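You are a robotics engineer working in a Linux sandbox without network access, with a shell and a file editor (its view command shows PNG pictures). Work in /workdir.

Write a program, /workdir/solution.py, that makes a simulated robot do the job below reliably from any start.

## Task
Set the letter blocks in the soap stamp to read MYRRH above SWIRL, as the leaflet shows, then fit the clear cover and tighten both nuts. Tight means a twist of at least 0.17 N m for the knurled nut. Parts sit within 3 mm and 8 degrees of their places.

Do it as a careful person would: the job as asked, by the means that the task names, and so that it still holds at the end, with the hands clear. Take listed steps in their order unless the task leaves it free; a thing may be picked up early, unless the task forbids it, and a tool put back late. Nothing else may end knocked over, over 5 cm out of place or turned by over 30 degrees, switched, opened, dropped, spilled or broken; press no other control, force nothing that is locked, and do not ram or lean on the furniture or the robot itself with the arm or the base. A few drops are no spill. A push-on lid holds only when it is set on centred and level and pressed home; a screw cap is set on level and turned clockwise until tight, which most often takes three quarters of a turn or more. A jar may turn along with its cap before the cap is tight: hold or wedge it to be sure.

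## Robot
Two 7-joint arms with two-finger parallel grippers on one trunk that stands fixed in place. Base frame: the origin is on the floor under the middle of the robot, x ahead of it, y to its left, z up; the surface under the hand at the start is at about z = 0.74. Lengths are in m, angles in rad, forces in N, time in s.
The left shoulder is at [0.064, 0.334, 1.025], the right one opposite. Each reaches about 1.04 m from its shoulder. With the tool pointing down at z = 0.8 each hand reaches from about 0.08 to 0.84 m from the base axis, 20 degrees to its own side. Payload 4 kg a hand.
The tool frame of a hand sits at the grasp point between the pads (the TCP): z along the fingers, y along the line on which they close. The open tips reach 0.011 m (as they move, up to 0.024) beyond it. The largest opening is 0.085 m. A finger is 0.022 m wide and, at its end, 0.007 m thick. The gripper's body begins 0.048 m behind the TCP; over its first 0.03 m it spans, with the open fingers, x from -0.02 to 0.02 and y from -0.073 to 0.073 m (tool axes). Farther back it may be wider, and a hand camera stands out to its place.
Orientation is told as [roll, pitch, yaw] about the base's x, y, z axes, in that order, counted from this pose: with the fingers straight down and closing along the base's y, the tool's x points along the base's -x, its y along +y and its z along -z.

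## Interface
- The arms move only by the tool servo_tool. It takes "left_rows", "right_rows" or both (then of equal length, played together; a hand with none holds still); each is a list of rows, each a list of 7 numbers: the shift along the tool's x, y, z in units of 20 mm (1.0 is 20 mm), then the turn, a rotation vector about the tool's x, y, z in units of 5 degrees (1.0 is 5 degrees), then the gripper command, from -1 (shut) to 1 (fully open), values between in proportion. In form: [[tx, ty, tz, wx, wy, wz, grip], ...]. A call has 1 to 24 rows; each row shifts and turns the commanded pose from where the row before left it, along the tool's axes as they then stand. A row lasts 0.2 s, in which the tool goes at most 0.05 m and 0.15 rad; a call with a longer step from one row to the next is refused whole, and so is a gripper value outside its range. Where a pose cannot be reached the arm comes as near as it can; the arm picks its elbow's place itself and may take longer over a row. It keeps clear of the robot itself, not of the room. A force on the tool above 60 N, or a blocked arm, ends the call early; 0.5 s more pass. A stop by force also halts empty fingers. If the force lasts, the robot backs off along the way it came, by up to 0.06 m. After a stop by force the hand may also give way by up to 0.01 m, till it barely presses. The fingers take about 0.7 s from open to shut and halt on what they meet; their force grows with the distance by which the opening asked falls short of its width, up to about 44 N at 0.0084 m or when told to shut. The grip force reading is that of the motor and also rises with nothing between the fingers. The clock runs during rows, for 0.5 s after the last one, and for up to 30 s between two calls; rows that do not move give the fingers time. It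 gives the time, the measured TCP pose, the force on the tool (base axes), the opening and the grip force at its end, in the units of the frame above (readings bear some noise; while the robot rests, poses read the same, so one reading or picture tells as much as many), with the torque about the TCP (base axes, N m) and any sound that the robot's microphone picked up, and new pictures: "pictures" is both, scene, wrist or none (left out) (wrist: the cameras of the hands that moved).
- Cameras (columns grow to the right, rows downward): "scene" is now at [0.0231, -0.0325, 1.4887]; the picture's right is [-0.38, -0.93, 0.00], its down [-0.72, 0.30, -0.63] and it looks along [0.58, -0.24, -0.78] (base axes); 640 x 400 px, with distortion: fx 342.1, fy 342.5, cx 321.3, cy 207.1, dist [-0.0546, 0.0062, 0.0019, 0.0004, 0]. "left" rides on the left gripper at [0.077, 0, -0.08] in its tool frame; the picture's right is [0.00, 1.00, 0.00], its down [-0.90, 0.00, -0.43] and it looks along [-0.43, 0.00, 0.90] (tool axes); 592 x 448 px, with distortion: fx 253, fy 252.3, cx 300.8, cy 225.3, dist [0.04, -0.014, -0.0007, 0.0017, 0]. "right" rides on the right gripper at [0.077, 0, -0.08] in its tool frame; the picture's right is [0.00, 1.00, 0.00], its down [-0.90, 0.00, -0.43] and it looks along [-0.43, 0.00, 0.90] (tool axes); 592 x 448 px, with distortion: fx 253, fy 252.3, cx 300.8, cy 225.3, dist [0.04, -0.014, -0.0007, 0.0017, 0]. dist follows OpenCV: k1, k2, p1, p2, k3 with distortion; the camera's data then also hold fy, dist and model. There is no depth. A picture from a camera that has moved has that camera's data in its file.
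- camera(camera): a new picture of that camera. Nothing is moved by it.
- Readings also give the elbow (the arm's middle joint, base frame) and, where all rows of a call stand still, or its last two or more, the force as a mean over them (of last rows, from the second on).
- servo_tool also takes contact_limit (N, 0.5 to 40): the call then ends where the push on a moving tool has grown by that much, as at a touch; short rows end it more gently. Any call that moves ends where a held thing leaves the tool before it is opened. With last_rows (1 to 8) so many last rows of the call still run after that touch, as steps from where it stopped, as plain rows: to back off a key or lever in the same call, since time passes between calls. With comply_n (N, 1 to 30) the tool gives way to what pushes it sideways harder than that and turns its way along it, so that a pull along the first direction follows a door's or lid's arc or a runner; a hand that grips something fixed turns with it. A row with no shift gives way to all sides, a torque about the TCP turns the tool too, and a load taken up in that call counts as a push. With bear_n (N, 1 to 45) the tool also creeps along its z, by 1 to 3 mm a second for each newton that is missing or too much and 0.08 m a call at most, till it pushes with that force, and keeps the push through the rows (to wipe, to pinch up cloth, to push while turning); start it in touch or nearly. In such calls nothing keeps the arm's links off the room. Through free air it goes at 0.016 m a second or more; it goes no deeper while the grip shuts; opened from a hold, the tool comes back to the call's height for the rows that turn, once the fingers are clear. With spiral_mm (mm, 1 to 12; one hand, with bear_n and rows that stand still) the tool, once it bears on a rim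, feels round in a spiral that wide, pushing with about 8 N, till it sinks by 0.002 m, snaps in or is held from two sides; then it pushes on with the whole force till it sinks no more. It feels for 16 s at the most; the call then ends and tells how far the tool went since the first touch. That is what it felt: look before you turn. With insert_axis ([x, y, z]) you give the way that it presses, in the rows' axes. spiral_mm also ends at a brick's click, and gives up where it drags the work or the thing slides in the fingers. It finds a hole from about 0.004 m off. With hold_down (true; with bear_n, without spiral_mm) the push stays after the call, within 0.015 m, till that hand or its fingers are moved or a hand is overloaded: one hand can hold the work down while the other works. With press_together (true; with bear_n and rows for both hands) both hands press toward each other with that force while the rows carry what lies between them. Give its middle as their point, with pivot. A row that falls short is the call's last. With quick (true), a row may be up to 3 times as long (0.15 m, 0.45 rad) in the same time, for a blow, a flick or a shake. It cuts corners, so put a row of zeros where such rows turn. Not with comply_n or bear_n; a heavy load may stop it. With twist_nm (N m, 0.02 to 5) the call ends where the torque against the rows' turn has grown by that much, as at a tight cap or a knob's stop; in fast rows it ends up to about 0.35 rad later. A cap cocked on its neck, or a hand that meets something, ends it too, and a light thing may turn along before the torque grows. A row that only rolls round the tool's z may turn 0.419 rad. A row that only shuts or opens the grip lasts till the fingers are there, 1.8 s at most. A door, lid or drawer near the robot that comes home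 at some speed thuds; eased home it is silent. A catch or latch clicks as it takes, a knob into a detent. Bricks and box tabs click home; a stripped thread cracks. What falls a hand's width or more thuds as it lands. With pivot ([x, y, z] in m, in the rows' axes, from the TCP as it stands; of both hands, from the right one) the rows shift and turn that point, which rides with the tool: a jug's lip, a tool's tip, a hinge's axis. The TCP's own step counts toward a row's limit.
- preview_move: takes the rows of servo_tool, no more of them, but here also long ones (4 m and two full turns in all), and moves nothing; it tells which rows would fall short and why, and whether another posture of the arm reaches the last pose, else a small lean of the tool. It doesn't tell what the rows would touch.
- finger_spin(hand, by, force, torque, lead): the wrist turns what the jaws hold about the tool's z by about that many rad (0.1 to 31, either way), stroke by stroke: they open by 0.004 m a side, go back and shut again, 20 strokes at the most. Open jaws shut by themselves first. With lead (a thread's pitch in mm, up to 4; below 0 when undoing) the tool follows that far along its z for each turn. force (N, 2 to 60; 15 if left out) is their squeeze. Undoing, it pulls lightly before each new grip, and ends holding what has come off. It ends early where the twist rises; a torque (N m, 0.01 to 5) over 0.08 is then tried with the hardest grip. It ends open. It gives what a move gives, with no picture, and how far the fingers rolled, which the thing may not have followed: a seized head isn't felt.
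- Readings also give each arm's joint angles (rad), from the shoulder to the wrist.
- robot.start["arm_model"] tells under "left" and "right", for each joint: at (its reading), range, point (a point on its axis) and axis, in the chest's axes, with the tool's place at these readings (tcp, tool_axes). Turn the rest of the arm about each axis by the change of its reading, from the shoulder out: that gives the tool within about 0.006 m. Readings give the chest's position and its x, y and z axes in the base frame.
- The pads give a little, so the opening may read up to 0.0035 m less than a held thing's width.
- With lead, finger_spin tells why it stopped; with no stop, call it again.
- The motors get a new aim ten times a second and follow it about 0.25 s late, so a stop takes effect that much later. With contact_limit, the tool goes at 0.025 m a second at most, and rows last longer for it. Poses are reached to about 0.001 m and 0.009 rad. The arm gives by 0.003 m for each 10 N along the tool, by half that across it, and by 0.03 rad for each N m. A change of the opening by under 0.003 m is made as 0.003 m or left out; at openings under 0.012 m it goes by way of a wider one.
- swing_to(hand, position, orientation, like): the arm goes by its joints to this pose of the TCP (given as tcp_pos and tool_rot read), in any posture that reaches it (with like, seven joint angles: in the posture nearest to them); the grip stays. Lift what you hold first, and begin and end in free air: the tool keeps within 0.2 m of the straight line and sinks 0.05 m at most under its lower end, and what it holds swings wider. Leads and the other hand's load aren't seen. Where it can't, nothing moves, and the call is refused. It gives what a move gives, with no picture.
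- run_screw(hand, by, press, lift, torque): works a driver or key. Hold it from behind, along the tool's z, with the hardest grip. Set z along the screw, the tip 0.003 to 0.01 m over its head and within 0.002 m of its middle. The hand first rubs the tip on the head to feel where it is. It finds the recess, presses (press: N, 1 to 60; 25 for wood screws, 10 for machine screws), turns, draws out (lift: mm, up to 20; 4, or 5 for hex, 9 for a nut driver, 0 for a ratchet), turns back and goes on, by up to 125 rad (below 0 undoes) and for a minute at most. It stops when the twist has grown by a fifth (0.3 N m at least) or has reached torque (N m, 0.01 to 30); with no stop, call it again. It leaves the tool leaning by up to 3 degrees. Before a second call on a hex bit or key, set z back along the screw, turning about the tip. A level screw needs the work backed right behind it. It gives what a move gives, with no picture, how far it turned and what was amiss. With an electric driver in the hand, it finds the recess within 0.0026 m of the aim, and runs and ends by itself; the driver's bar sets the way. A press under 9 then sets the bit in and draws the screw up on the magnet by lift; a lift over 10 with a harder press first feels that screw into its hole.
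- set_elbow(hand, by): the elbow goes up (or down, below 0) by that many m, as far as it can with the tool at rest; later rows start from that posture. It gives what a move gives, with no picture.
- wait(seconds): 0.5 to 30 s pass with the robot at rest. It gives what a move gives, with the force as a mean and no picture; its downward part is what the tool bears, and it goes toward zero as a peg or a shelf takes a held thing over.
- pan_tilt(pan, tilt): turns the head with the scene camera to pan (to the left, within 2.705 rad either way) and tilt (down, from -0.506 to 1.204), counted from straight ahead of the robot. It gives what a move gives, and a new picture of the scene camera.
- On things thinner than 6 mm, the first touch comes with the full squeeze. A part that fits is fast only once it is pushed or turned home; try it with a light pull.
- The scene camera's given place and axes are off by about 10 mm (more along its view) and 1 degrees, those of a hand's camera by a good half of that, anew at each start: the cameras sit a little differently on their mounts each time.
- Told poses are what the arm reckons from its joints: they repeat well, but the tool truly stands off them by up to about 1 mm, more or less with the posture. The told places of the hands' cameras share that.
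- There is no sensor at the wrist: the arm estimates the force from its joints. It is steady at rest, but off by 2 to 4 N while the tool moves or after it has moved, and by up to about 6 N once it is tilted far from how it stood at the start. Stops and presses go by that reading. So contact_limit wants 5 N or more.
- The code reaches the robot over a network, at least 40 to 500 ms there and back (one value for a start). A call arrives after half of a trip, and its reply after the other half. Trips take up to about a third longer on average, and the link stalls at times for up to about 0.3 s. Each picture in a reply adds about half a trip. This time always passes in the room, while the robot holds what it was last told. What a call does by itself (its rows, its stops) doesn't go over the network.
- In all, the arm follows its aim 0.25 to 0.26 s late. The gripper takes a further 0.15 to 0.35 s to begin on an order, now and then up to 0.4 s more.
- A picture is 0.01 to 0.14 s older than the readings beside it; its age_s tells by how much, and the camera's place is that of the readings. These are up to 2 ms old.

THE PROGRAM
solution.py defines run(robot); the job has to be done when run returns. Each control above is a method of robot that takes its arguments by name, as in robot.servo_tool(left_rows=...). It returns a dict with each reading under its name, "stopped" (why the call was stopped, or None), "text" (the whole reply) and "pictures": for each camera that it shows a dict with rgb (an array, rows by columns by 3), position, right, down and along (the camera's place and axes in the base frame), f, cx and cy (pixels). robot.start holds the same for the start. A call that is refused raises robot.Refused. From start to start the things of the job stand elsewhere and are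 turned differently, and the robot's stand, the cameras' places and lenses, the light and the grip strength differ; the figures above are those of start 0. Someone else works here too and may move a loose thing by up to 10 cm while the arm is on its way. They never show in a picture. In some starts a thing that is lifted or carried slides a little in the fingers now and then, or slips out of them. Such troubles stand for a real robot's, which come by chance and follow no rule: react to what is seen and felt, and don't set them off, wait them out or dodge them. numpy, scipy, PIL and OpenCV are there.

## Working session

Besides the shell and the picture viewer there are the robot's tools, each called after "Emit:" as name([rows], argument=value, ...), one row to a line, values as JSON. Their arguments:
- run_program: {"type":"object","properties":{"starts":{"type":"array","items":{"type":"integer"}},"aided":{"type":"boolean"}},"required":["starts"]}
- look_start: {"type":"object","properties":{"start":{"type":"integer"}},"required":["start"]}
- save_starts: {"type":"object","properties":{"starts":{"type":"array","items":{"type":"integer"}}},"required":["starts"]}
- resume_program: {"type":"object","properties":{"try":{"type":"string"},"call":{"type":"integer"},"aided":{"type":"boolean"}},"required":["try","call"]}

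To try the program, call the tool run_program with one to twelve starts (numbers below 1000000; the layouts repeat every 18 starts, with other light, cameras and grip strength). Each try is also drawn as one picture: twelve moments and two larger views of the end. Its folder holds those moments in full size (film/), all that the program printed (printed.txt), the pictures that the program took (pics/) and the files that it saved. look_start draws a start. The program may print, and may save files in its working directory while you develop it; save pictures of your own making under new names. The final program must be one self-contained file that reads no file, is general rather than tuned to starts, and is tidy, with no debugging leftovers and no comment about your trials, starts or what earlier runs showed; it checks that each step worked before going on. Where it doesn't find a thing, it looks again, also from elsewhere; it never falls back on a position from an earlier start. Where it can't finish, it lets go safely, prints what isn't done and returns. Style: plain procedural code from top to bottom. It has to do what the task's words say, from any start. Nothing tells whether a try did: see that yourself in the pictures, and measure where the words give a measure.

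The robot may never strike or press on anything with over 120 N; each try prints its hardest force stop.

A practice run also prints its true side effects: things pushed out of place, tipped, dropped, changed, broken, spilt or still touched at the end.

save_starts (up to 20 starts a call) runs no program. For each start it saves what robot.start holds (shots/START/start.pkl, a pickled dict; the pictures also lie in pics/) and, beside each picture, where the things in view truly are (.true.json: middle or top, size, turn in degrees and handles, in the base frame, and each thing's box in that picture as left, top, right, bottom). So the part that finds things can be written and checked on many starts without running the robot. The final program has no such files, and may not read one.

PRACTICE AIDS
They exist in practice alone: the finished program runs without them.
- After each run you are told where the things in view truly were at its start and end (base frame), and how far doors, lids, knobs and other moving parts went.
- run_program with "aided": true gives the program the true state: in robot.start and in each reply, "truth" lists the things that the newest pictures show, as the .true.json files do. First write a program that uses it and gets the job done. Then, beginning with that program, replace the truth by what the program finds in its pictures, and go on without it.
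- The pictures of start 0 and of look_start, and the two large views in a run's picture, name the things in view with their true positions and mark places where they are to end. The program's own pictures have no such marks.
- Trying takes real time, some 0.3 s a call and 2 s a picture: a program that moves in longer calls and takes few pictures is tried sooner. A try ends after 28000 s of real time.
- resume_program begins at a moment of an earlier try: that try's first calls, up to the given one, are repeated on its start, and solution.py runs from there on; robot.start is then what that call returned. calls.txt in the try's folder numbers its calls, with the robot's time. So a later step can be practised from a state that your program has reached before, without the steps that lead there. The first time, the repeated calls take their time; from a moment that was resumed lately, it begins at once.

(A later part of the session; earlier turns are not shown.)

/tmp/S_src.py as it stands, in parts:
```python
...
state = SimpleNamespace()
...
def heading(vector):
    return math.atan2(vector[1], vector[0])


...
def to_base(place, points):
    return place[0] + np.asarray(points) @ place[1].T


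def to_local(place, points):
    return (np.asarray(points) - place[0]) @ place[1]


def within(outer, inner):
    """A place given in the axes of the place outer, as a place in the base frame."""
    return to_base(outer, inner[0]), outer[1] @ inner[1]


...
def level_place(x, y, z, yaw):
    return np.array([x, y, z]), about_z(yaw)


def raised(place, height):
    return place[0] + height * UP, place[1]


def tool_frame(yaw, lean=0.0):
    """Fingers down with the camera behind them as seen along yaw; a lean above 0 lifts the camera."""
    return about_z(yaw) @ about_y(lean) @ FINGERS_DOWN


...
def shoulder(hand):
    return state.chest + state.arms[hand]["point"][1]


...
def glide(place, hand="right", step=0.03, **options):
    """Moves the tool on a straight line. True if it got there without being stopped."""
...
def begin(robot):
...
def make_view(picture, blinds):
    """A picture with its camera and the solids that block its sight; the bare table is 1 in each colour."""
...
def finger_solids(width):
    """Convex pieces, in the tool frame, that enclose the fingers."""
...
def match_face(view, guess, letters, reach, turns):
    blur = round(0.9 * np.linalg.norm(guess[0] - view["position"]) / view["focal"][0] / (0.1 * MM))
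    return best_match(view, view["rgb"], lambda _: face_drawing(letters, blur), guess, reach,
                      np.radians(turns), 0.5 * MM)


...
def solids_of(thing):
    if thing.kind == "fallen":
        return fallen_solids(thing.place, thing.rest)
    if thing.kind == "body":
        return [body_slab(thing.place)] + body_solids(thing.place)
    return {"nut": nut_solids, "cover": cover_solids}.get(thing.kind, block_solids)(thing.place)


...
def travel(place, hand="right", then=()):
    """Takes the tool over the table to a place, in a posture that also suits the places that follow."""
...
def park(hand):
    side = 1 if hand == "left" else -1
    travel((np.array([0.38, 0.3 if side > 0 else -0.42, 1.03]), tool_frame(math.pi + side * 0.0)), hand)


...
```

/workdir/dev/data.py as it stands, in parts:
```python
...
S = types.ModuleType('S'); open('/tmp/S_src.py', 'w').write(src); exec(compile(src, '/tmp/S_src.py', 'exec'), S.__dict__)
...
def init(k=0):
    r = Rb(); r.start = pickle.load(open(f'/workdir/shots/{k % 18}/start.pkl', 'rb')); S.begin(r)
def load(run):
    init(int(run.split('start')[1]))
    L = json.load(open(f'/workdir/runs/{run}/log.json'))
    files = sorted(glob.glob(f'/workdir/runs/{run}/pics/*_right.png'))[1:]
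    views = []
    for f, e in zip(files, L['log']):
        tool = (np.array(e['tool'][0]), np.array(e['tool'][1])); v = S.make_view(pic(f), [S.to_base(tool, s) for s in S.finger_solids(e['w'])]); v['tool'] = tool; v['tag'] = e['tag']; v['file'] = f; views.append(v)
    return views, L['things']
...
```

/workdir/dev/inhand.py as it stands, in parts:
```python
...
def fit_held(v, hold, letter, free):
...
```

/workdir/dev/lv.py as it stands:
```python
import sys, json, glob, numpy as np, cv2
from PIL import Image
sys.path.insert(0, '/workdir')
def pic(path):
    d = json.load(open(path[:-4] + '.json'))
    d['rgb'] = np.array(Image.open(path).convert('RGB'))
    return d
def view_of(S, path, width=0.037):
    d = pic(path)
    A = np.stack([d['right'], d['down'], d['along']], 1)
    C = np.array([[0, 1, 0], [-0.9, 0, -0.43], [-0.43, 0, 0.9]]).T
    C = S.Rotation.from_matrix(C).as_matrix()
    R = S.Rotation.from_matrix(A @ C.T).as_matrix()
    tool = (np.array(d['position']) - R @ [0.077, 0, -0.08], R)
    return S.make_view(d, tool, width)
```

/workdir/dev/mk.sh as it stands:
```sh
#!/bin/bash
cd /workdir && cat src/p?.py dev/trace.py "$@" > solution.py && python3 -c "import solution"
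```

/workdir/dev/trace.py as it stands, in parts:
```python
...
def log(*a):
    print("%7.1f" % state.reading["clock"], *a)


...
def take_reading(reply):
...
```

```bash
cd /workdir; for k in 0 4 13; do echo == $k; grep -v "refit\|above\|check\|>set_block" runs/021_start$k/printed.txt | cut -c1-130 | awk 'NR<=75'; done
```

```text
== 0
   85.5 mount [ 2.5 -3.6 -3.  -2.1 14.9  3.9] body   [ 0.4873 -0.2632  0.7591] 159 [(array([ 0.776, -0.25 ,  0.74 ]), np.float64(0
   85.5 things HILMRRRSWY [('nut', ''), ('cover', ''), ('spare', 'E'), ('spare', 'N'), ('spare', 'T'), ('spare', 'U'), ('nut', '')
   85.5 >take block M  [ 0.6798 -0.1961  0.7685] 168 turn 3.14 lean 0.00 room 0.013
  121.2 down [ 0.5  0.5 -0.1] [1.6, 0.6, 1.6]
  126.2 >take block Y  [ 0.7327 -0.3755  0.7685] 18 turn 0.00 lean 0.00 room 0.029
  172.7 down [0.6 0.3 3.2] [0.4, 0.6, 0.7]
  190.2 spiral [-0.3  4.4  3.3]
Trying again: the block did not go into its socket
  190.2 >put_down 0.0285
  210.3 >take block Y  [ 0.3996 -0.3203  0.7685] 150 turn 0.00 lean 0.00 room 0.028
  242.1 down [0.2 0.1 0.9] [0.7, -0.4, 0.9]
  247.1 >take block R  [ 0.4841 -0.5466  0.7685] -83 turn 3.14 lean 0.00 room 0.027
  282.2 down [ 0.5 -0.6 15.7] [1.6, 0.8, 0.9]
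  289.2 spiral [-5.5 -1.2  1.2]
  294.2 >take block R  [ 0.7436 -0.457   0.7685] 25 turn 0.00 lean 0.00 room 0.019
  323.5 STOPPED stopped (right hand): the held thing left the tool; the commanded pose is now the measured one
Trying again: the part slipped out of the fingers
  330.5 >take block R  [ 0.7012 -0.6494  0.7685] 122 turn 0.00 lean 0.00 room 0.044
  361.9 down [ 0.2 -0.1  1.1] [2.1, -0.2, -0.7]
  366.9 >take block H  [ 0.4159 -0.1726  0.7685] -95 turn 3.14 lean 0.00 room 0.016
  408.9 down [-0.2 -0.5 14.3] [0.0, -0.2, -0.7]
  427.5 spiral [-3.3 -1.3  0.7]
  433.3 >take block S  [ 0.3547 -0.4325  0.7685] -53 turn 0.00 lean 0.00 room 0.086
  482.9 down [ 0.2 -0.3 14.6] [1.7, -0.2, -0.2]
  501.5 spiral [0.4 4.2 0.3]
  506.7 >take block W  [ 0.7084 -0.5659  0.7685] 43 turn 3.14 lean 0.00 room 0.053
  538.8 down [0.8 0.3 3.9] [0.7, 0.6, 0.9]
  556.4 spiral [-0.5  3.4  4. ]
Trying again: the block did not go into its socket
  556.4 >put_down 0.0285
  573.3 >take block W  [ 0.3994 -0.3203  0.7685] 150 turn 0.00 lean 0.00 room 0.025
  605.6 down [-0.3  0.5  3. ] [1.6, -0.6, 0.7]
  610.6 >take block I  [ 0.6876 -0.1521  0.7685] -100 turn 3.14 lean 0.00 room 0.022
  654.1 down [-0.3  0.2  2. ] [1.4, 1.0, 0.4]
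  659.2 >raise_block fallen  top [0.7832 0.1247 0.748 ] 176
  668.5 >search [ 0.574 -0.308  0.86 ]
  674.1 >raise_block fallen  face [ 0.5575 -0.3416  0.749 ] -7
  677.0 >take fallen  face [ 0.5582 -0.3414  0.749 ] -8 turn 3.14 lean 0.00 room 0.011
  682.3 >raise_block fallen  top [ 0.5538 -0.3407  0.748 ] -100
  685.7 >take fallen  face [ 0.5579 -0.3415  0.749 ] -8 turn 3.14 lean 0.00 room 0.010
  690.8 >search [ 0.558 -0.341  0.749]
  694.2 >raise_block fallen  face [ 0.5579 -0.3415  0.749 ] -8
  697.1 >take fallen  face [ 0.5579 -0.3415  0.749 ] -8 turn 3.14 lean 0.00 room 0.010
  711.2 >put_down 0.009
  732.9 >raise_block fallen  face [ 0.4002 -0.3407  0.749 ] -30
  735.4 >take fallen  face [ 0.4002 -0.3406  0.749 ] -30 turn 0.00 lean 0.87 room 0.011
  743.3 >search [ 0.4   -0.341  0.749]
  749.6 >raise_block fallen  face [ 0.4003 -0.3406  0.749 ] -30
  752.1 >take fallen  face [ 0.4002 -0.3407  0.749 ] -30 turn 0.00 lean 0.87 room 0.011
  768.5 >put_down 0.0205
  795.3 >take block R  [ 0.3997 -0.3203  0.7685] -29 turn 3.14 lean 0.00 room 0.025
  835.0 down [ 0.1 -0.6 14.7] [1.6, 0.7, 0.5]
  839.7 spiral [-1.6  0.6  0.8]
  844.7 >take block L  [ 0.7222 -0.2006  0.7685] -142 turn 3.14 lean 0.00 room 0.036
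  897.1 down [ 0.2 -0.4 15.5] [0.2, -0.3, -0.4]
  903.4 spiral [-4.8  0.1  1.6]
  908.4 >take cover   [ 0.6179 -0.3023  0.746 ] 89 turn 3.14 lean 0.00 room 0.025
  940.1 down [ 0.3 -0.5  6.8] [3.2, 0.3, 1.5]
  957.6 spiral [1.9 3.1 6. ]
Trying again: the cover did not go over the studs
  957.6 >put_down 0.006
  999.6 >take cover   [ 0.3792 -0.4212  0.746 ] 150 turn 0.00 lean 0.00 room 0.068
 1031.2 down [0.3 0.2 0.6] [1.3, 0.6, 2.4]
 1036.2 cover (0.85, array([-0.8,  2.2,  0. ]))
== 4
   69.8 mount [-0.9 -3.9 -4.9 -6.2 -3.4  2.7] body   [ 0.5378 -0.4092  0.7581] 89 [(array([ 0.756, -0.479,  0.74 ]), np.float64(0.
   69.8 things HILMRRRWY [('nut', ''), ('cover', ''), ('nut', ''), ('spare', 'A'), ('spare', 'E'), ('spare', 'N'), ('spare', 'O'),
   69.8 >take block M  [ 0.4213 -0.2123  0.7685] -12 turn 3.14 lean 0.00 room 0.058
  105.4 down [ 0.1 -0.2 14.3] [0.2, 1.5, 0.3]
  112.0 spiral [-1.4  5.   0.6]
  115.3 >take block Y  [ 0.4558 -0.5399  0.7685] -122 turn 0.00 lean 0.00 room 0.049
  143.6 down [-0.6  1.   1.4] [-0.3, 1.7, -1.5]
  147.0 >take block R  [ 0.4546 -0.433   0.7685] -84 turn 3.14 lean 0.00 room 0.022
  171.3 down [ 0.5  0.1 14.3] [-0.9, 0.9, -0.1]
  176.2 spiral [0.5 3.  0.4]
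  179.9 >take block R  [ 0.7239 -0.6692  0.7685] -71 turn 4.71 lean 0.20 room 0.022
  190.4 >put_down 0.0285
  207.0 >take block R  [ 0.44   -0.2605  0.7685] -59 turn 3.14 lean 0.00 room 0.030
  236.2 down [-0.5 -0.3 14.7] [1.0, 0.7, -1.1]
  241.3 spiral [-0.2  1.8  0.6]
  244.7 >take block H  [ 0.6974 -0.2446  0.7685] -38 turn 0.00 lean 0.00 room 0.040
  275.9 down [0.2 0.8 3.4] [-1.8, -0.8, -1.0]
  293.1 spiral [-2.5 -0.1  3.4]
Trying again: the block did not go into its socket
  293.1 >put_down 0.0285
  309.5 >take block H  [ 0.4404 -0.2616  0.7685] 90 turn 3.14 lean 0.00 room 0.046
  331.4 down [-0.2 -0.9 14.7] [-1.0, 1.3, -1.3]
  336.1 spiral [-1.6  1.7  0.9]
  339.8 >raise_block fallen  face [ 0.5267 -0.7229  0.749 ] -145
  344.1 >take fallen  face [ 0.5271 -0.7233  0.749 ] -146 turn 0.00 lean 0.00 room 0.007
  349.1 >search [ 0.527 -0.723  0.749]
  353.1 >raise_block fallen  face [ 0.5273 -0.7234  0.749 ] -146
  354.7 >take fallen  face [ 0.5273 -0.7233  0.749 ] -146 turn 0.00 lean 0.00 room 0.007
  359.8 >search [ 0.527 -0.723  0.749]
  363.8 >raise_block fallen  face [ 0.5271 -0.7236  0.749 ] -146
  365.3 >take fallen  face [ 0.5272 -0.7235  0.749 ] -146 turn 0.00 lean 0.00 room 0.007
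  370.8 >search [ 0.527 -0.724  0.749]
  374.9 >raise_block fallen  face [ 0.5273 -0.7231  0.749 ] -147
  376.4 >take fallen  face [ 0.5271 -0.7235  0.749 ] -146 turn 0.00 lean 0.00 room 0.007
  381.4 >search [ 0.527 -0.724  0.749]
  385.4 >raise_block fallen  face [ 0.527  -0.7234  0.749 ] -147
  386.9 >take fallen  face [ 0.527  -0.7234  0.749 ] -147 turn 0.00 lean 0.00 room 0.007
  392.0 >search [ 0.527 -0.723  0.749]
  396.0 >raise_block fallen  face [ 0.5273 -0.7231  0.749 ] -147
  397.5 >take fallen  face [ 0.5272 -0.723   0.749 ] -146 turn 0.00 lean 0.00 room 0.006
  402.5 >search [ 0.527 -0.723  0.749]
  406.4 >raise_block fallen  face [ 0.5274 -0.7235  0.749 ] -146
  408.0 >take fallen  face [ 0.5272 -0.7233  0.749 ] -146 turn 0.00 lean 0.00 room 0.007
  413.0 >search [ 0.527 -0.723  0.749]
  417.0 >raise_block fallen  face [ 0.527  -0.7235  0.749 ] -146
  418.6 >take fallen  face [ 0.5271 -0.7235  0.749 ] -146 turn 0.00 lean 0.00 room 0.007
  423.6 >search [ 0.527 -0.723  0.749]
  427.5 >raise_block fallen  face [ 0.527  -0.7232  0.749 ] -146
  429.2 >take fallen  face [ 0.527  -0.7233  0.749 ] -146 turn 0.00 lean 0.00 room 0.007
  434.4 >search [ 0.527 -0.723  0.749]
  438.4 >raise_block fallen  face [ 0.5273 -0.7234  0.749 ] -146
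  440.0 >take fallen  face [ 0.5272 -0.7234  0.749 ] -146 turn 0.00 lean 0.00 room 0.007
  445.0 >search [ 0.527 -0.723  0.749]
  449.0 >raise_block fallen  face [ 0.5272 -0.7233  0.749 ] -146
  450.6 >take fallen  face [ 0.5272 -0.7233  0.749 ] -146 turn 0.00 lean 0.00 room 0.007
  455.6 >search [ 0.527 -0.723  0.749]
  459.7 >raise_block fallen  face [ 0.5271 -0.7233  0.749 ] -146
  461.4 >take fallen  face [ 0.5269 -0.7233  0.749 ] -147 turn 0.00 lean 0.00 room 0.007
  466.4 >search [ 0.527 -0.723  0.749]
  470.5 >raise_block fallen  face [ 0.5272 -0.7233  0.749 ] -146
  472.1 >take fallen  face [ 0.5272 -0.7235  0.749 ] -146 turn 0.00 lean 0.00 room 0.007
  477.1 >search [ 0.527 -0.724  0.749]
  481.1 >raise_block fallen  face [ 0.527  -0.7233  0.749 ] -147
  482.6 >take fallen  face [ 0.527  -0.7234  0.749 ] -146 turn 0.00 lean 0.00 room 0.007
  487.6 >search [ 0.527 -0.723  0.749]
  491.5 >raise_block fallen  face [ 0.5271 -0.7233  0.749 ] -146
  493.0 >take fallen  face [ 0.5271 -0.7232  0.749 ] -146 turn 0.00 lean 0.00 room 0.007
  498.0 >search [ 0.527 -0.723  0.749]
  501.9 >raise_block fallen  face [ 0.5274 -0.7234  0.749 ] -146
  503.4 >take fallen  face [ 0.5275 -0.7234  0.749 ] -146 turn 0.00 lean 0.00 room 0.007
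Trying again: the part could not be taken
  510.1 >search [ 0.528 -0.723  0.749]
  513.6 >raise_block fallen  face [ 0.5271 -0.7232  0.749 ] -146
  515.1 >take fallen  face [ 0.527  -0.7233  0.749 ] -146 turn 0.00 lean 0.00 room 0.007
  520.5 >search [ 0.527 -0.723  0.749]
== 13
   75.6 mount [-1.8  4.3 13.5 -2.8 -8.6 14.7] body   [ 0.4351 -0.2211  0.7579] 47 [(array([ 0.769, -0.283,  0.74 ]), np.float64(0.
   75.6 things HILMRRRSWY [('nut', ''), ('cover', ''), ('spare', 'E'), ('spare', 'N'), ('spare', 'U'), ('nut', '')]
   75.6 >take block M  [ 0.7483 -0.0073  0.7685] -27 turn 4.71 lean 0.20 room 0.006
   97.5 >put_down 0.0285
  117.3 >take block M  [ 0.4402 -0.3402  0.7685] -31 turn 3.14 lean 0.00 room 0.024
  141.3 down [ 0.6 -0.5  0.8] [-1.1, 1.6, 2.7]
  145.3 >take block Y  [ 0.46   -0.4683  0.7685] 31 turn 3.14 lean 0.00 room 0.031
  166.7 down [0.4 0.3 0.7] [-1.0, -0.1, 1.0]
  170.2 >take block R  [ 0.4963 -0.3445  0.7685] 175 turn 0.00 lean 0.00 room 0.032
  196.2 down [-0.9  0.3 17.5] [-1.9, -0.6, 1.5]
  201.8 spiral [-3.7 -2.2  3.6]
Trying again: the block did not go into its socket
  201.8 >put_down 0.0285
  221.0 >take block R  [ 0.4611 -0.3183  0.7685] 59 turn 3.14 lean 0.00 room 0.024
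  241.7 down [-0.6  0.1 14.7] [-0.9, -0.3, 2.0]
  245.9 spiral [-1.2  1.9  0.9]
  249.5 >take block R  [ 0.4967 -0.0598  0.7685] -61 turn 0.00 lean 0.00 room 0.025
  282.1 down [-0.6  0.4 14.4] [-1.9, 0.0, 1.6]
  287.8 spiral [-4.8 -1.8  0.4]
  291.7 >take block H  [ 0.7913 -0.0008  0.7685] -150 turn 0.00 lean 0.80 room 0.004
  313.1 >put_down 0.0285
  340.3 >take block H  [ 0.4602 -0.3195  0.7685] -90 turn 0.00 lean 0.00 room 0.032
  374.9 down [ 0.1 -0.3 14.3] [-2.6, -0.7, 1.0]
  380.5 spiral [-2.9 -2.6  0.3]
  384.1 >take block S  [ 0.6368 -0.5836  0.7685] -60 turn 3.14 lean 0.00 room 0.029
  411.4 down [ 0.1  0.5 15. ] [-2.0, -1.7, 2.2]
  417.2 spiral [-3.5 -0.6  1.1]
  420.7 >take block W  [ 0.4939 -0.5314  0.7685] -147 turn 0.00 lean 0.00 room 0.026
  432.7 STOPPED stopped (right hand): the held thing left the tool; the commanded pose is now the measured one
Trying again: the part slipped out of the fingers
  438.9 >search [ 0.495 -0.444  0.849]
  441.0 >take block W  [ 0.4988 -0.4499  0.7685] 167 turn 0.00 lean 0.00 room 0.030
  465.7 down [ 0.2 -0.  14.8] [-1.4, -0.1, 3.4]
  471.5 spiral [-4.9 -1.4  0.8]
  475.4 >take block I  [ 0.5402 -0.2864  0.7685] 13 turn 0.00 lean 0.00 room 0.019
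  494.7 down [ 0.3 -0.  16.1] [-0.5, -0.7, 1.1]
  512.7 spiral [-1.9  2.9  2.1]
  517.1 >take block R  [ 0.7237 -0.4551  0.7685] -68 turn 3.14 lean 0.00 room 0.015
  541.8 down [ 0.7  0.3 16.1] [-1.9, -0.1, 2.1]
  547.4 spiral [-3.7 -1.   4.5]
Trying again: the block did not go into its socket
  547.4 >put_down 0.0285
  560.0 >take block R  [ 0.4603 -0.3002  0.7685] 29 turn 3.14 lean 0.00 room 0.026
  581.8 down [-0.1  0.4  2.7] [-0.1, 0.1, 1.6]
  585.4 >take block L  [ 0.7084 -0.0307  0.7685] -132 turn 0.00 lean 0.00 room 0.030
  615.6 down [ 0.7  1.1 14.6] [-0.7, 0.0, 0.4]
  621.4 spiral [-3.9 -0.8  0.4]
  625.0 >take cover   [ 0.6385 -0.2447  0.746 ] 46 turn 0.00 lean 0.00 room 0.078
  646.6 down [0.8 0.3 0.1] [-1.7, -1.1, 3.1]
  650.1 cover (0.9, array([ 0.8, -2.3,  0. ]))
```

```bash
cd /workdir && cat >> dev/data.py <<'E'
def looks(run):
    """views of a traced run, with what the program knew then"""
    init(int(run.split('start')[1]))
    L = pickle.load(open(f'/workdir/runs/{run}/looks.pkl', 'rb'))
    files = sorted(glob.glob(f'/workdir/runs/{run}/pics/*_right.png'))
    files = files[len(files) - len(L):]
    for e, f in zip(L, files): e['file'] = f
    return L
def view_of(e, mount=None):
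    st = S.state
    st.mount_error = e['mount'] if mount is None else mount; st.calibrated = True
    st.body, st.filled, st.covered, st.nutted = e['body'], e['filled'], e['covered'], e['nutted']
    blinds = [S.to_base(e['tool'], s) for s in S.finger_solids(e['width'])]
    if e['load']:
        ld = e['load']; sol = S.solids_of(types.SimpleNamespace(kind=ld['kind'], place=ld['hold'], rest=ld.get('rest', 'face')))
        sol = [S.to_base(e['tool'], s) for s in sol]; blinds += sol[:1] if ld['kind'] == 'cover' else sol
    v = S.make_view(pic(e['file']), blinds); v['tool'] = e['tool']
    return v
E
cat > dev/t13.py <<'E'
from inhand import *
for run in sys.argv[1:]:
    L = looks(run); print(run, len(L))
    for e in L:
        if e['load'] and e['load']['kind'] == 'block':
            v = view_of(e); ld = e['load']
            sc, pl = S.match_face(v, S.within(v['tool'], ld['hold']), ld['letter'], 0.006, [0])
            p = S.to_local(v['tool'], pl[0]); h = (p, ld['hold'][1])
            c = fit_held(v, h, ld['letter'], [0, 1, 2, 4])
            print(e['file'][-14:-10], '%-10s' % e['who'], ld['letter'], 'z %.4f' % e['tool'][0][2], 'w %.4f' % e['width'], round(sc, 2), ((p - ld['hold'][0]) * 1e3).round(2)[:2], '| 4dof', ((c[0][0] - ld['hold'][0]) * 1e3).round(1), round(np.degrees(c[2][3] / 1e3), 1), round(c[1], 3), 'hold', (ld['hold'][0] * 1e3).round(1))
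E
cd dev && python3 t13.py 021_start0 | head -75
```

```text
021_start0 136
/049 take       M z 0.7825 w 0.0180 0.9 [ 0.55 -0.99] | 4dof [ 1.2 -1.  -0.8] 1.7 0.888 hold [-3.8 -0.  13.5]
/052 take       M z 0.7971 w 0.0180 0.89 [ 0.45 -0.84] | 4dof [ 1.  -0.9 -0.6] 1.7 0.895 hold [-3.8 -0.  13.5]
/055 bring_over M z 0.8572 w 0.0180 0.85 [ 0.37 -0.74] | 4dof [ 0.6 -0.8 -0.3] 2.3 0.884 hold [-3.8 -0.  13.5]
/060 lower_home M z 0.8068 w 0.0180 0.86 [ 0.05 -1.18] | 4dof [ 0.5 -1.2 -0.6] 2.3 0.873 hold [-3.8 -0.  13.5]
/063 lower_home M z 0.7885 w 0.0180 0.86 [ 0.46 -0.74] | 4dof [ 0.5 -0.8 -0. ] 2.2 0.877 hold [-3.8 -0.  13.5]
/076 take       Y z 0.7821 w 0.0180 0.59 [-0.24 -0.99] | 4dof [-4.1 -1.4  4.6] -3.3 0.614 hold [ 4.4  0.  13.5]
/079 take       Y z 0.7971 w 0.0180 0.57 [-0.18 -0.78] | 4dof [-7.8 -1.7  9.4] 14.9 0.63 hold [ 4.4  0.  13.5]
/083 bring_over Y z 0.8563 w 0.0180 0.84 [2.1  0.72] | 4dof [-2.1  0.3  5.1] 4.2 0.897 hold [ 4.4  0.  13.5]
/086 lower_home Y z 0.8074 w 0.0180 0.78 [2.67 1.2 ] | 4dof [-2.3  0.8  6.1] 3.0 0.861 hold [ 4.4  0.  13.5]
/091 lower_home Y z 0.7919 w 0.0180 0.77 [2.81 1.15] | 4dof [-2.1  0.8  6.2] 2.9 0.857 hold [ 4.4  0.  13.5]
/109 take       Y z 0.7822 w 0.0180 0.8 [0.14 0.91] | 4dof [-1.5  0.8  1.9] 4.1 0.821 hold [ 3.9  0.  13.3]
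/111 take       Y z 0.7973 w 0.0180 0.81 [0.22 1.04] | 4dof [-1.6  0.9  2.1] 3.3 0.843 hold [ 3.9  0.  13.3]
/114 bring_over Y z 0.8554 w 0.0180 0.85 [-0.6   1.29] | 4dof [-1.5  1.2  1.1] 3.1 0.877 hold [ 3.9  0.  13.3]
/118 lower_home Y z 0.8058 w 0.0180 0.83 [-0.2  1. ] | 4dof [-1.4  0.9  1.5] 3.0 0.851 hold [ 3.9  0.  13.3]
/120 lower_home Y z 0.7882 w 0.0180 0.81 [-0.38  0.91] | 4dof [-2.7  0.7  2.8] 3.7 0.829 hold [ 3.9  0.  13.3]
/132 take       R z 0.7820 w 0.0180 0.69 [0.52 0.24] | 4dof [-0.8  0.2  1.4] 2.6 0.718 hold [-3.7  0.  12.8]
/134 take       R z 0.7970 w 0.0180 0.67 [1.04 0.84] | 4dof [-0.9  0.8  2. ] 2.6 0.696 hold [-3.7  0.  12.8]
/138 bring_over R z 0.8561 w 0.0180 0.88 [-0.8  -1.03] | 4dof [-0.9 -1.  -0. ] 1.1 0.889 hold [-3.7  0.  12.8]
/142 lower_home R z 0.8055 w 0.0180 0.88 [-0.93 -0.69] | 4dof [-0.9 -0.7 -0.2] 1.8 0.894 hold [-3.7  0.  12.8]
/146 lower_home R z 0.7880 w 0.0180 0.91 [-1.44 -1.  ] | 4dof [-1.5 -1.  -0. ] -0.5 0.901 hold [-3.7  0.  12.8]
/158 take       R z 0.7818 w 0.0180 0.67 [ 0.38 -1.23] | 4dof [-0.7 -1.3  1.3] -1.6 0.696 hold [ 4.1  0.  12.5]
/160 take       R z 0.7979 w 0.0180 0.67 [ 1.04 -0.81] | 4dof [-0.8 -1.   2.3] -1.0 0.691 hold [ 4.1  0.  12.5]
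/171 take       R z 0.7818 w 0.0180 0.82 [0.04 0.53] | 4dof [-1.   0.5  1.2] -0.2 0.814 hold [ 3.5 -0.  13. ]
/173 take       R z 0.7966 w 0.0180 0.77 [-0.07  0.3 ] | 4dof [-0.9  0.2  1. ] -0.4 0.788 hold [ 3.5 -0.  13. ]
/177 bring_over R z 0.8561 w 0.0180 0.87 [-0.18  0.99] | 4dof [-0.7  1.   0.5] 1.4 0.884 hold [ 3.5 -0.  13. ]
/181 lower_home R z 0.8044 w 0.0180 0.85 [-0.57  1.12] | 4dof [-1.4  1.1  1. ] 1.4 0.861 hold [ 3.5 -0.  13. ]
/183 lower_home R z 0.7881 w 0.0180 0.86 [-0.16  0.94] | 4dof [-1.1  0.9  1.1] 0.7 0.869 hold [ 3.5 -0.  13. ]
/195 take       H z 0.7816 w 0.0180 0.72 [0.21 0.16] | 4dof [-1.4  0.2  1.7] 3.0 0.761 hold [-4.2  0.  12.8]
/197 take       H z 0.7969 w 0.0180 0.72 [0.25 0.06] | 4dof [-1.6  0.1  1.9] 3.3 0.766 hold [-4.2  0.  12.8]
/201 bring_over H z 0.8557 w 0.0180 0.86 [-1.06 -0.74] | 4dof [-2.3 -0.7  1.3] 1.3 0.881 hold [-4.2  0.  12.8]
/205 lower_home H z 0.8049 w 0.0180 0.88 [-1.36 -1.06] | 4dof [-2.8 -1.1  1.4] 1.9 0.892 hold [-4.2  0.  12.8]
/209 lower_home H z 0.7875 w 0.0180 0.86 [-1.2  -0.82] | 4dof [-2.5 -0.8  1.4] 1.1 0.883 hold [-4.2  0.  12.8]
/222 take       S z 0.7821 w 0.0180 0.76 [-0.33 -1.1 ] | 4dof [-1.4 -1.2  1.2] -0.6 0.771 hold [ 3.9  0.  13.2]
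/224 take       S z 0.7972 w 0.0180 0.76 [-0.23 -1.17] | 4dof [-1.3 -1.3  1.2] -0.5 0.79 hold [ 3.9  0.  13.2]
/228 bring_over S z 0.8564 w 0.0180 0.88 [0.88 0.59] | 4dof [0.5 0.6 0.4] 1.6 0.888 hold [ 3.9  0.  13.2]
/233 lower_home S z 0.8061 w 0.0180 0.85 [1.18 0.78] | 4dof [0.1 0.7 1.2] 0.4 0.885 hold [ 3.9  0.  13.2]
/236 lower_home S z 0.7875 w 0.0180 0.82 [1.15 0.82] | 4dof [0.1 0.8 1.2] -0.5 0.845 hold [ 3.9  0.  13.2]
/248 take       W z 0.7817 w 0.0180 0.79 [0.55 0.47] | 4dof [-0.7  0.5  1.3] 1.7 0.799 hold [-3.8  0.  12.6]
/250 take       W z 0.7974 w 0.0180 0.76 [1.71 0.24] | 4dof [ 3.9  0.1 -2.4] 3.3 0.814 hold [-3.8  0.  12.6]
/254 bring_over W z 0.8560 w 0.0180 0.86 [ 3.52 -1.1 ] | 4dof [-0.4 -1.1  4.5] -0.2 0.876 hold [-3.8  0.  12.6]
/256 lower_home W z 0.8049 w 0.0180 0.82 [ 3.3  -0.86] | 4dof [-0.7 -0.8  4.5] -0.5 0.872 hold [-3.8  0.  12.6]
/259 lower_home W z 0.7906 w 0.0180 0.86 [ 3.46 -0.96] | 4dof [-0.4 -0.9  4.4] -0.3 0.883 hold [-3.8  0.  12.6]
/275 take       W z 0.7821 w 0.0180 0.8 [-0.88  0.8 ] | 4dof [-3.6  0.6  3.3] -0.2 0.811 hold [ 3.6  0.  13.5]
/278 take       W z 0.7970 w 0.0180 0.78 [1.83 0.91] | 4dof [-2.7  0.5  5.5] -0.5 0.833 hold [ 3.6  0.  13.5]
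/281 bring_over W z 0.8562 w 0.0180 0.8 [1.31 1.64] | 4dof [-3.3  1.2  5.5] -0.6 0.851 hold [ 3.6  0.  13.5]
/284 lower_home W z 0.8063 w 0.0180 0.76 [1.29 1.06] | 4dof [-3.6  0.7  5.9] -1.0 0.815 hold [ 3.6  0.  13.5]
/286 lower_home W z 0.7905 w 0.0180 0.75 [1.4  1.24] | 4dof [-3.5  0.8  5.9] -1.1 0.802 hold [ 3.6  0.  13.5]
/298 take       I z 0.7815 w 0.0180 0.6 [-0.74  0.31] | 4dof [-0.8  0.3 -0.1] 24.1 0.686 hold [-4.   0.  13.1]
/300 take       I z 0.7974 w 0.0180 0.63 [0.22 0.09] | 4dof [-0.1  0.1  0.1] 22.6 0.708 hold [-4.   0.  13.1]
/303 bring_over I z 0.8560 w 0.0180 0.82 [-0.43 -0.59] | 4dof [-2.9 -0.5  2.6] 5.9 0.852 hold [-4.   0.  13.1]
/307 lower_home I z 0.8056 w 0.0180 0.87 [-0.48 -1.03] | 4dof [-3.8 -0.9  3.6] -3.1 0.869 hold [-4.   0.  13.1]
/309 lower_home I z 0.7891 w 0.0180 0.85 [-0.52 -0.91] | 4dof [-3.  -0.8  2.6] 2.4 0.865 hold [-4.   0.  13.1]
/387 take       R z 0.7816 w 0.0180 0.73 [-0.   0.9] | 4dof [-0.2  0.9  0.2] 3.3 0.75 hold [-4.3  0.  12.9]
/389 take       R z 0.7973 w 0.0180 0.73 [0.61 1.12] | 4dof [-0.3  1.1  1. ] 3.0 0.751 hold [-4.3  0.  12.9]
/393 bring_over R z 0.8558 w 0.0180 0.86 [-0.14 -1.17] | 4dof [ 0.1 -1.2 -0.4] 1.9 0.878 hold [-4.3  0.  12.9]
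/397 lower_home R z 0.8056 w 0.0180 0.87 [ 0.05 -1.15] | 4dof [ 0.2 -1.2 -0.2] 2.5 0.887 hold [-4.3  0.  12.9]
/400 lower_home R z 0.7877 w 0.0180 0.89 [-0.62 -1.  ] | 4dof [-0.4 -1.  -0.2] 1.0 0.887 hold [-4.3  0.  12.9]
/412 take       L z 0.7820 w 0.0180 0.66 [ 0.06 -0.7 ] | 4dof [ 0.1 -0.7 -1. ] 17.4 0.691 hold [-4.2  0.  13.5]
/414 take       L z 0.7968 w 0.0180 0.66 [ 0.25 -0.59] | 4dof [ 1.  -0.6 -2.4] 31.8 0.738 hold [-4.2  0.  13.5]
/417 bring_over L z 0.8565 w 0.0180 0.85 [-0.12 -0.89] | 4dof [-3.  -0.8  3.1] -1.1 0.859 hold [-4.2  0.  13.5]
/419 lower_home L z 0.8063 w 0.0180 0.84 [-0.35 -1.28] | 4dof [-3.3 -1.2  3.2] -0.9 0.872 hold [-4.2  0.  13.5]
/422 lower_home L z 0.7891 w 0.0180 0.83 [ 0.08 -1.03] | 4dof [-4.7 -0.9  5.2] -2.6 0.845 hold [-4.2  0.  13.5]
```

```bash
cd /workdir/dev && cat > t14.py <<'E'
from inhand import *
for run in sys.argv[1:]:
    L = looks(run); print(run, len(L))
    for e in L[::4]:
        d = pic(e['file']); t = e['tool']
        A = np.stack([d['right'], d['down'], d['along']], 1)
        dp = np.array(d['position']) - S.to_base(t, [0.077, 0, -0.08])
        a = np.radians(25.5); C = np.array([[0, 1, 0], [-np.cos(a), 0, -np.sin(a)], [-np.sin(a), 0, np.cos(a)]]).T
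        dr = S.Rotation.from_matrix(S.Rotation.from_matrix(A).as_matrix() @ (t[1] @ C).T).as_rotvec()
        print(e['file'][-13:-10], '%-12s' % e['who'][:12], 'base', (dp * 1e3).round(1), 'tool', (dp @ t[1] * 1e3).round(1), 'rot base', (dr * 1e3).round(1), 'tool', (dr @ t[1] * 1e3).round(1), 'yaw', round(np.degrees(S.heading(t[1][:, 0]))), t[0].round(2))
E
python3 t14.py 021_start0 021_start13; cat ../runs/021_start0/pics/055_right.json; cat lv.py
```

```text
021_start0 136
005 get_to_know_ base [ 0.1 -0.6 -1.2] tool [0.1 0.6 1.2] rot base [-2.2  0.6  1.1] tool [-2.2 -0.6 -1.1] yaw 0 [ 0.44 -0.07  0.92]
015 get_to_know_ base [-0.2 -1.7 -1. ] tool [-0.2  1.7  1. ] rot base [ 1.5 -0.7 -0.2] tool [1.5 0.7 0.3] yaw 0 [ 0.58 -0.32  0.92]
025 get_to_know_ base [-0.2 -0.9 -0.9] tool [-0.4  0.9  0.9] rot base [-1.3 -2.3  0.8] tool [-1.1  2.3 -1.1] yaw 0 [ 0.72 -0.59  0.92]
037 calibrate_on base [-0.2 -0.8 -1.2] tool [0.8 0.3 1.2] rot base [-1.4 -0.   0.6] tool [-0.2  1.4 -0.6] yaw -81 [ 0.48 -0.26  0.85]
052 take         base [-0.1 -0.8 -1.3] tool [-0.1 -0.8  1.3] rot base [-1.3 -0.9  0.5] tool [ 1.1 -1.2 -0.5] yaw 168 [ 0.68 -0.2   0.8 ]
068 set_block    base [ 0.1 -1.1 -1.3] tool [-0.4 -1.   1.3] rot base [-2.7 -0.1 -0. ] tool [ 2.5 -1.   0. ] yaw 159 [ 0.51 -0.29  0.85]
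083 bring_over   base [-0.1 -0.7 -1.4] tool [0.1 0.7 1.4] rot base [-0.4 -1.2  0.3] tool [ 0.   1.2 -0.3] yaw -21 [ 0.49 -0.28  0.86]
104 take         base [-0.4 -1.  -1.1] tool [0.1 1.1 1.1] rot base [-0.8 -0.7 -1. ] tool [-0.3  1.   1. ] yaw -29 [ 0.4  -0.32  0.84]
118 lower_home   base [-0.2 -1.  -1. ] tool [0.1 1.  1. ] rot base [-1.4 -0.   0.4] tool [-1.3  0.5 -0.4] yaw -20 [ 0.49 -0.28  0.81]
132 take         base [-0.1 -1.  -1.4] tool [0.9 0.2 1.4] rot base [-1.  -0.  -0.5] tool [-0.1  1.   0.5] yaw -84 [ 0.48 -0.55  0.78]
146 lower_home   base [ 0.2 -1.1 -1. ] tool [-0.6 -1.   1. ] rot base [-0.4 -0.   1.2] tool [ 0.4 -0.2 -1.2] yaw 160 [ 0.47 -0.28  0.79]
160 take         base [-0.2 -0.7 -2.1] tool [ 0.5 -0.6  2.1] rot base [-1.4  0.4  0.5] tool [ 1.1  0.9 -0.5] yaw -155 [ 0.75 -0.46  0.8 ]
177 bring_over   base [-0.2 -1.  -1.2] tool [0.2 1.  1.2] rot base [-1.1 -0.6  0.3] tool [-0.8  0.9 -0.3] yaw -21 [ 0.46 -0.27  0.86]
191 take         base [-0.4 -0.8 -1.2] tool [0.8 0.3 1.2] rot base [-2.2 -0.6 -0.5] tool [0.8 2.1 0.5] yaw -96 [ 0.42 -0.18  0.84]
205 lower_home   base [-0.  -1.1 -1.2] tool [-0.4 -1.1  1.2] rot base [-1.4 -0.3  0.7] tool [ 1.2 -0.8 -0.7] yaw 159 [ 0.44 -0.27  0.8 ]
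222 take         base [-0.  -1.2 -1.5] tool [-0.9 -0.7  1.5] rot base [-1.7 -0.5 -0.2] tool [ 0.6 -1.7  0.2] yaw 126 [ 0.36 -0.43  0.78]
236 lower_home   base [-0.1 -0.9 -1. ] tool [0.3 0.9 1. ] rot base [-2.3  0.3 -0.3] tool [-2.2  0.6  0.3] yaw -22 [ 0.51 -0.26  0.79]
250 take         base [-0.3 -0.3 -1.7] tool [-0.4  0.   1.7] rot base [-1.4 -0.3  1. ] tool [-1.2 -0.7 -1. ] yaw 44 [ 0.71 -0.56  0.8 ]
268 look_over    base [-0.1 -0.9 -1.3] tool [-1.   0.5  1.1] rot base [-1.7 -0.6  1. ] tool [-1.4 -0.9 -1.3] yaw 48 [ 0.36 -0.36  0.86]
281 bring_over   base [-0.6 -1.9 -1.5] tool [0.1 2.  1.5] rot base [ 3.6 -0.3 -0.1] tool [ 3.5 -1.   0.1] yaw -22 [ 0.5  -0.25  0.86]
293 take         base [-0.5 -0.8 -1.2] tool [0.9 0.4 1.2] rot base [-2.2 -1.5  0.3] tool [ 1.9  1.9 -0.3] yaw -100 [ 0.69 -0.16  0.84]
307 lower_home   base [-0.1 -1.1 -1.1] tool [-0.3 -1.   1.1] rot base [ 0.2 -0.2 -0.4] tool [-0.2 -0.2  0.4] yaw 159 [ 0.48 -0.24  0.81]
318 look_over    base [-0.4 -0.1 -0.9] tool [-0.6  0.1  0.8] rot base [-1.5 -0.2  0.4] tool [-1.4  0.1 -0.7] yaw 3 [ 0.51 -0.31  0.86]
328 take         base [-0.4 -1.  -0.8] tool [-0.2  1.1  0.8] rot base [-0.7 -1.4  0.6] tool [-0.5  1.5 -0.6] yaw -9 [ 0.55 -0.34  0.83]
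340 take         base [-0.2 -0.9 -1.2] tool [-0.1  0.9  1.2] rot base [-1.5 -0.4  0.9] tool [-1.4  0.6 -0.9] yaw -10 [ 0.55 -0.34  0.77]
356 take         base [-0.3 -1.  -1.1] tool [-1.  -1.   0.5] rot base [-0.7  0.  -1.4] tool [-0.6 -0.3  1.3] yaw 150 [ 0.48 -0.39  0.83]
367 take         base [-0.4 -0.9 -0.8] tool [-0.7 -1.   0.4] rot base [-0.6 -0.5 -1.2] tool [-0.8 -0.8  1. ] yaw 148 [ 0.41 -0.35  0.77]
387 take         base [-0.3 -0.8 -0.8] tool [0.1 0.8 0.8] rot base [-0.8 -0.7  0.5] tool [-0.4  1.  -0.5] yaw -29 [ 0.4  -0.32  0.78]
400 lower_home   base [ 0.1 -1.  -1.1] tool [-0.5 -0.9  1.1] rot base [-0.7  0.3 -0.5] tool [0.7 0.1 0.5] yaw 159 [ 0.46 -0.24  0.79]
414 take         base [-0.3 -1.  -1.5] tool [ 0.9 -0.6  1.5] rot base [ 0.4 -0.3 -0.5] tool [-0.1 -0.5  0.5] yaw -141 [ 0.72 -0.2   0.8 ]
426 set_block    base [ 0.2 -0.7 -1.3] tool [-0.5 -0.6  1.3] rot base [-1.9  0.4 -0.6] tool [ 1.9 -0.3  0.6] yaw 159 [ 0.44 -0.23  0.85]
439 bring_over   base [-0.2 -0.7 -1.4] tool [-0.  -0.8  1.4] rot base [-1.4 -0.7 -0.7] tool [ 1.  -1.2  0.7] yaw 160 [ 0.48 -0.27  0.85]
456 look_over    base [-0.7 -1.  -1.1] tool [-1.3  0.5  0.8] rot base [-0.9 -0.3  0.5] tool [-0.8 -0.2 -0.7] yaw 31 [ 0.33 -0.45  0.86]
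469 bring_over   base [-0.4 -1.  -1.2] tool [-0.1  1.1  1.2] rot base [-1.5 -1.   0.3] tool [-1.1  1.4 -0.3] yaw -19 [ 0.47 -0.26  0.85]
021_start13 117
005 get_to_know_ base [ 0.5  0.7 -1.1] tool [ 0.5 -0.7  1.1] rot base [ 0.1 -1.5  0.1] tool [ 0.1  1.5 -0.1] yaw 0 [ 0.44 -0.07  0.92]
014 get_to_know_ base [ 0.3  0.8 -1.4] tool [ 0.3 -0.8  1.4] rot base [-0.  -0.6  1.5] tool [-0.   0.6 -1.5] yaw 0 [ 0.58 -0.32  0.92]
024 get_to_know_ base [ 0.5  1.3 -1.7] tool [ 0.1 -1.3  1.8] rot base [-2.9 -0.2  0.2] tool [-2.8  0.2 -0.8] yaw 0 [ 0.72 -0.59  0.92]
036 calibrate_on base [ 0.4  1.2 -1.2] tool [0.7 0.5 1.6] rot base [-0.2 -0.5  1.1] tool [-0.1 -0.2 -1.2] yaw 90 [ 0.45 -0.26  0.87]
051 take         base [ 0.5  1.2 -1.6] tool [ 1.  -0.1  1.8] rot base [-0.9  0.1  1.9] tool [ 0.  -0.9 -1.9] yaw 62 [ 0.75 -0.01  0.8 ]
072 take         base [ 0.8  1.1 -0.9] tool [ 0.1 -1.3  0.9] rot base [-1.7 -0.   0.5] tool [-1.5  0.9 -0.5] yaw -31 [ 0.44 -0.34  0.8 ]
087 set_block    base [ 0.3  0.7 -1.6] tool [ 0.7 -0.3  1.6] rot base [-1.4  0.1  1.2] tool [-0.9 -1.1 -1.2] yaw 47 [ 0.4  -0.23  0.85]
101 bring_over   base [ 0.5  0.6 -1.5] tool [ 0.8 -0.   1.5] rot base [-1.1  0.6  0.1] tool [-0.3 -1.2 -0.1] yaw 48 [ 0.41 -0.22  0.86]
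114 take         base [ 0.3  1.2 -1.2] tool [ 0.2 -1.2  1.2] rot base [-2.5 -1.2  1. ] tool [-2.4  1.4 -1. ] yaw -5 [ 0.49 -0.34  0.84]
128 lower_home   base [ 0.4  1.1 -1.5] tool [-1.1  0.4  1.5] rot base [-1.4 -1.5  0.5] tool [ 2.1  0.  -0.5] yaw -132 [ 0.43 -0.21  0.81]
149 take         base [ 0.4  1.2 -1.2] tool [ 1.3 -0.2  1.2] rot base [-1.9 -0.7  0.9] tool [-1.5 -1.3 -1. ] yaw 60 [ 0.46 -0.31  0.78]
160 lower_home   base [ 0.4  1.  -1. ] tool [ 0.9 -0.4  1. ] rot base [-1.  -0.6  1.1] tool [-1.1 -0.4 -1.1] yaw 47 [ 0.42 -0.21  0.79]
174 take         base [ 0.4  0.6 -1.4] tool [0.4 0.7 1.4] rot base [-0.5 -0.5  0.9] tool [-0.2 -0.6 -0.9] yaw 118 [ 0.5  -0.06  0.8 ]
190 set_block    base [ 0.6  1.1 -1.3] tool [-1.2  0.3  1.3] rot base [-1.8 -0.8  0.4] tool [ 1.8  0.8 -0.4] yaw -132 [ 0.43 -0.2   0.85]
211 look_over    base [ 0.7  1.2 -1.2] tool [ 0.5 -1.1  1.4] rot base [-0.8 -0.   1.7] tool [-0.4  0.  -1.9] yaw 2 [ 0.4  -0.32  0.86]
225 bring_over   base [ 0.6  0.9 -1.4] tool [-1.1  0.2  1.4] rot base [-1.1  0.6  0.5] tool [ 0.3  1.2 -0.5] yaw -132 [ 0.44 -0.18  0.86]
240 take         base [ 0.3  1.2 -1.2] tool [-0.9 -0.9  1.2] rot base [-1.9 -0.3  1. ] tool [-0.7  1.8 -1. ] yaw -61 [ 0.64 -0.59  0.84]
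253 lower_home   base [ 0.3  1.2 -1.3] tool [ 1.1 -0.6  1.3] rot base [ 0.1 -0.3  1.9] tool [-0.1  0.3 -1.9] yaw 48 [ 0.42 -0.26  0.81]
268 take         base [ 0.1  1.1 -1.3] tool [ 0.7 -0.9  1.3] rot base [-0.6 -1.9  1.2] tool [-1.6  1.3 -1.2] yaw 33 [ 0.49 -0.53  0.78]
283 take         base [ 0.6  1.1 -1.3] tool [ 0.3 -1.2  1.3] rot base [-1.7 -1.4  1.3] tool [-1.3  1.8 -1.3] yaw -13 [ 0.49 -0.45  0.78]
294 lower_home   base [ 0.6  1.1 -1.4] tool [-1.3  0.3  1.4] rot base [-0.7 -0.4  1. ] tool [ 0.8  0.2 -1. ] yaw -133 [ 0.42 -0.24  0.79]
307 take         base [ 0.3  1.3 -1. ] tool [-0.6  1.2  1. ] rot base [-1.3 -1.8  1.1] tool [ 1.7 -1.4 -1.1] yaw -166 [ 0.54 -0.28  0.8 ]
321 set_block    base [ 0.8  1.2 -1.4] tool [-1.5  0.3  1.4] rot base [-1.4 -0.3  1.6] tool [ 1.2  0.8 -1.6] yaw -135 [ 0.43 -0.23  0.85]
334 bring_over   base [ 0.4  1.1 -1.4] tool [ 1.1 -0.5  1.4] rot base [-1.1 -0.   1. ] tool [-0.8 -0.7 -1. ] yaw 44 [ 0.45 -0.22  0.86]
351 take         base [ 0.3  1.4 -1.2] tool [ 1.  -1.   1.2] rot base [-1.1 -1.   2. ] tool [-1.4  0.3 -2. ] yaw 29 [ 0.46 -0.3   0.84]
365 lower_home   base [ 0.4  0.9 -1. ] tool [ 0.9 -0.3  1. ] rot base [-0.3 -0.8  1.3] tool [-0.8  0.4 -1.3] yaw 43 [ 0.44 -0.22  0.81]
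378 take         base [ 0.4  0.8 -1.4] tool [ 0.9 -0.3  1.4] rot base [-0.3 -0.   1. ] tool [-0.2 -0.2 -1. ] yaw 48 [ 0.71 -0.03  0.78]
391 lower_home   base [ 0.5  1.4 -1.3] tool [-1.3  0.6  1.3] rot base [-1.2 -1.   1.4] tool [ 1.5  0.1 -1.4] yaw -136 [ 0.45 -0.21  0.79]
404 take         base [ 0.5  0.7 -1.4] tool [-0.8  0.1  1.4] rot base [-1.3 -0.5  0.1] tool [ 1.3  0.7 -0.1] yaw -133 [ 0.64 -0.24  0.79]
417 fit_cover    base [ 0.6  1.5 -1.1] tool [-1.4  0.6  1.1] rot base [-1.9  0.1  0.7] tool [ 1.3  1.4 -0.8] yaw -135 [ 0.42 -0.22  0.88]
{"position": [0.437, -0.2649, 0.9363], "right": [0.3505, 0.9366, 0.002], "down": [0.8468, -0.3178, 0.4265], "along": [0.4001, -0.1478, -0.9045], "f": 253.0, "cx": 300.8, "cy": 225.3, "fy": 252.3, "dist": [0.04, -0.014, -0.0007, 0.0017, 0], "model": "radial", "age_s": 0.052}import sys, json, glob, numpy as np, cv2
from PIL import Image
sys.path.insert(0, '/workdir')
def pic(path):
    d = json.load(open(path[:-4] + '.json'))
    d['rgb'] = np.array(Image.open(path).convert('RGB'))
    return d
def view_of(S, path, width=0.037):
    d = pic(path)
    A = np.stack([d['right'], d['down'], d['along']], 1)
    C = np.array([[0, 1, 0], [-0.9, 0, -0.43], [-0.43, 0, 0.9]]).T
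    C = S.Rotation.from_matrix(C).as_matrix()
    R = S.Rotation.from_matrix(A @ C.T).as_matrix()
    tool = (np.array(d['position']) - R @ [0.077, 0, -0.08], R)
    return S.make_view(d, tool, width)
```

```bash
cd /workdir && python3 - <<'E'
s=open('dev/trace.py').read()
s=s.replace('''    print("%7.1f" % state.reading["clock"], *a)
''','''    print("%7.1f" % state.reading["clock"], *a, file=_trace, flush=True)


_trace = open("trace.txt", "w") if "start" in __import__("os").getcwd() or True else None
_print = print


def print(*a, **k):
    if "file" not in k:
        _print("%7.1f" % state.reading["clock"], *a, file=_trace, flush=True)
    _print(*a, **k)
''')
open('dev/trace.py','w').write(s)
E
cat > dev/x2.py <<'E'

def run(robot):
    begin(robot)
    park("left")
    state.body = level_place(0.488, -0.262, 0.758, math.radians(159))
    out = []
    def shot(tag):
        before = dict(state.reading); before.pop("pictures", None)
        r = robot.camera(camera="right"); p = dict(r["pictures"]["right"]); p.pop("rgb")
        r = dict(r); r.pop("pictures")
        out.append(dict(tag=tag, before=before, reply=r, pic=p, aim=state.aim["right"]))
    toward = heading(shoulder("right") - state.body[0])
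    for turn, lean, d in ((1.6, 0, .09), (0, 0, .09), (0, 0.45, .11), (-1.6, 0, .09), (1.3, 0.35, .11), (-1.3, 0.35, .11), (0.8, 0.2, .1), (-0.8, 0.2, .1), (2.6, 0, 0.09), (-2.6, 0, 0.09)):
        rotation = tool_frame(toward + turn, lean)
        place = (state.body[0] - d * rotation[:, 2], rotation)
        if travel(place):
            shot("swing")
            take_reading(robot.wait(seconds=1.5))
            shot("wait")
            if lean == 0:
                glide(raised(place, -0.02), step=0.006, contact_limit=8)
                shot("down")
                glide(place, step=0.01)
                shot("up")
    _pickle.dump(out, open("shots.pkl", "wb"))
    print(out[0]["reply"]["text"])
E
dev/mk.sh dev/x2.py; rm -f trace.txt
```

```text
(no output)
```

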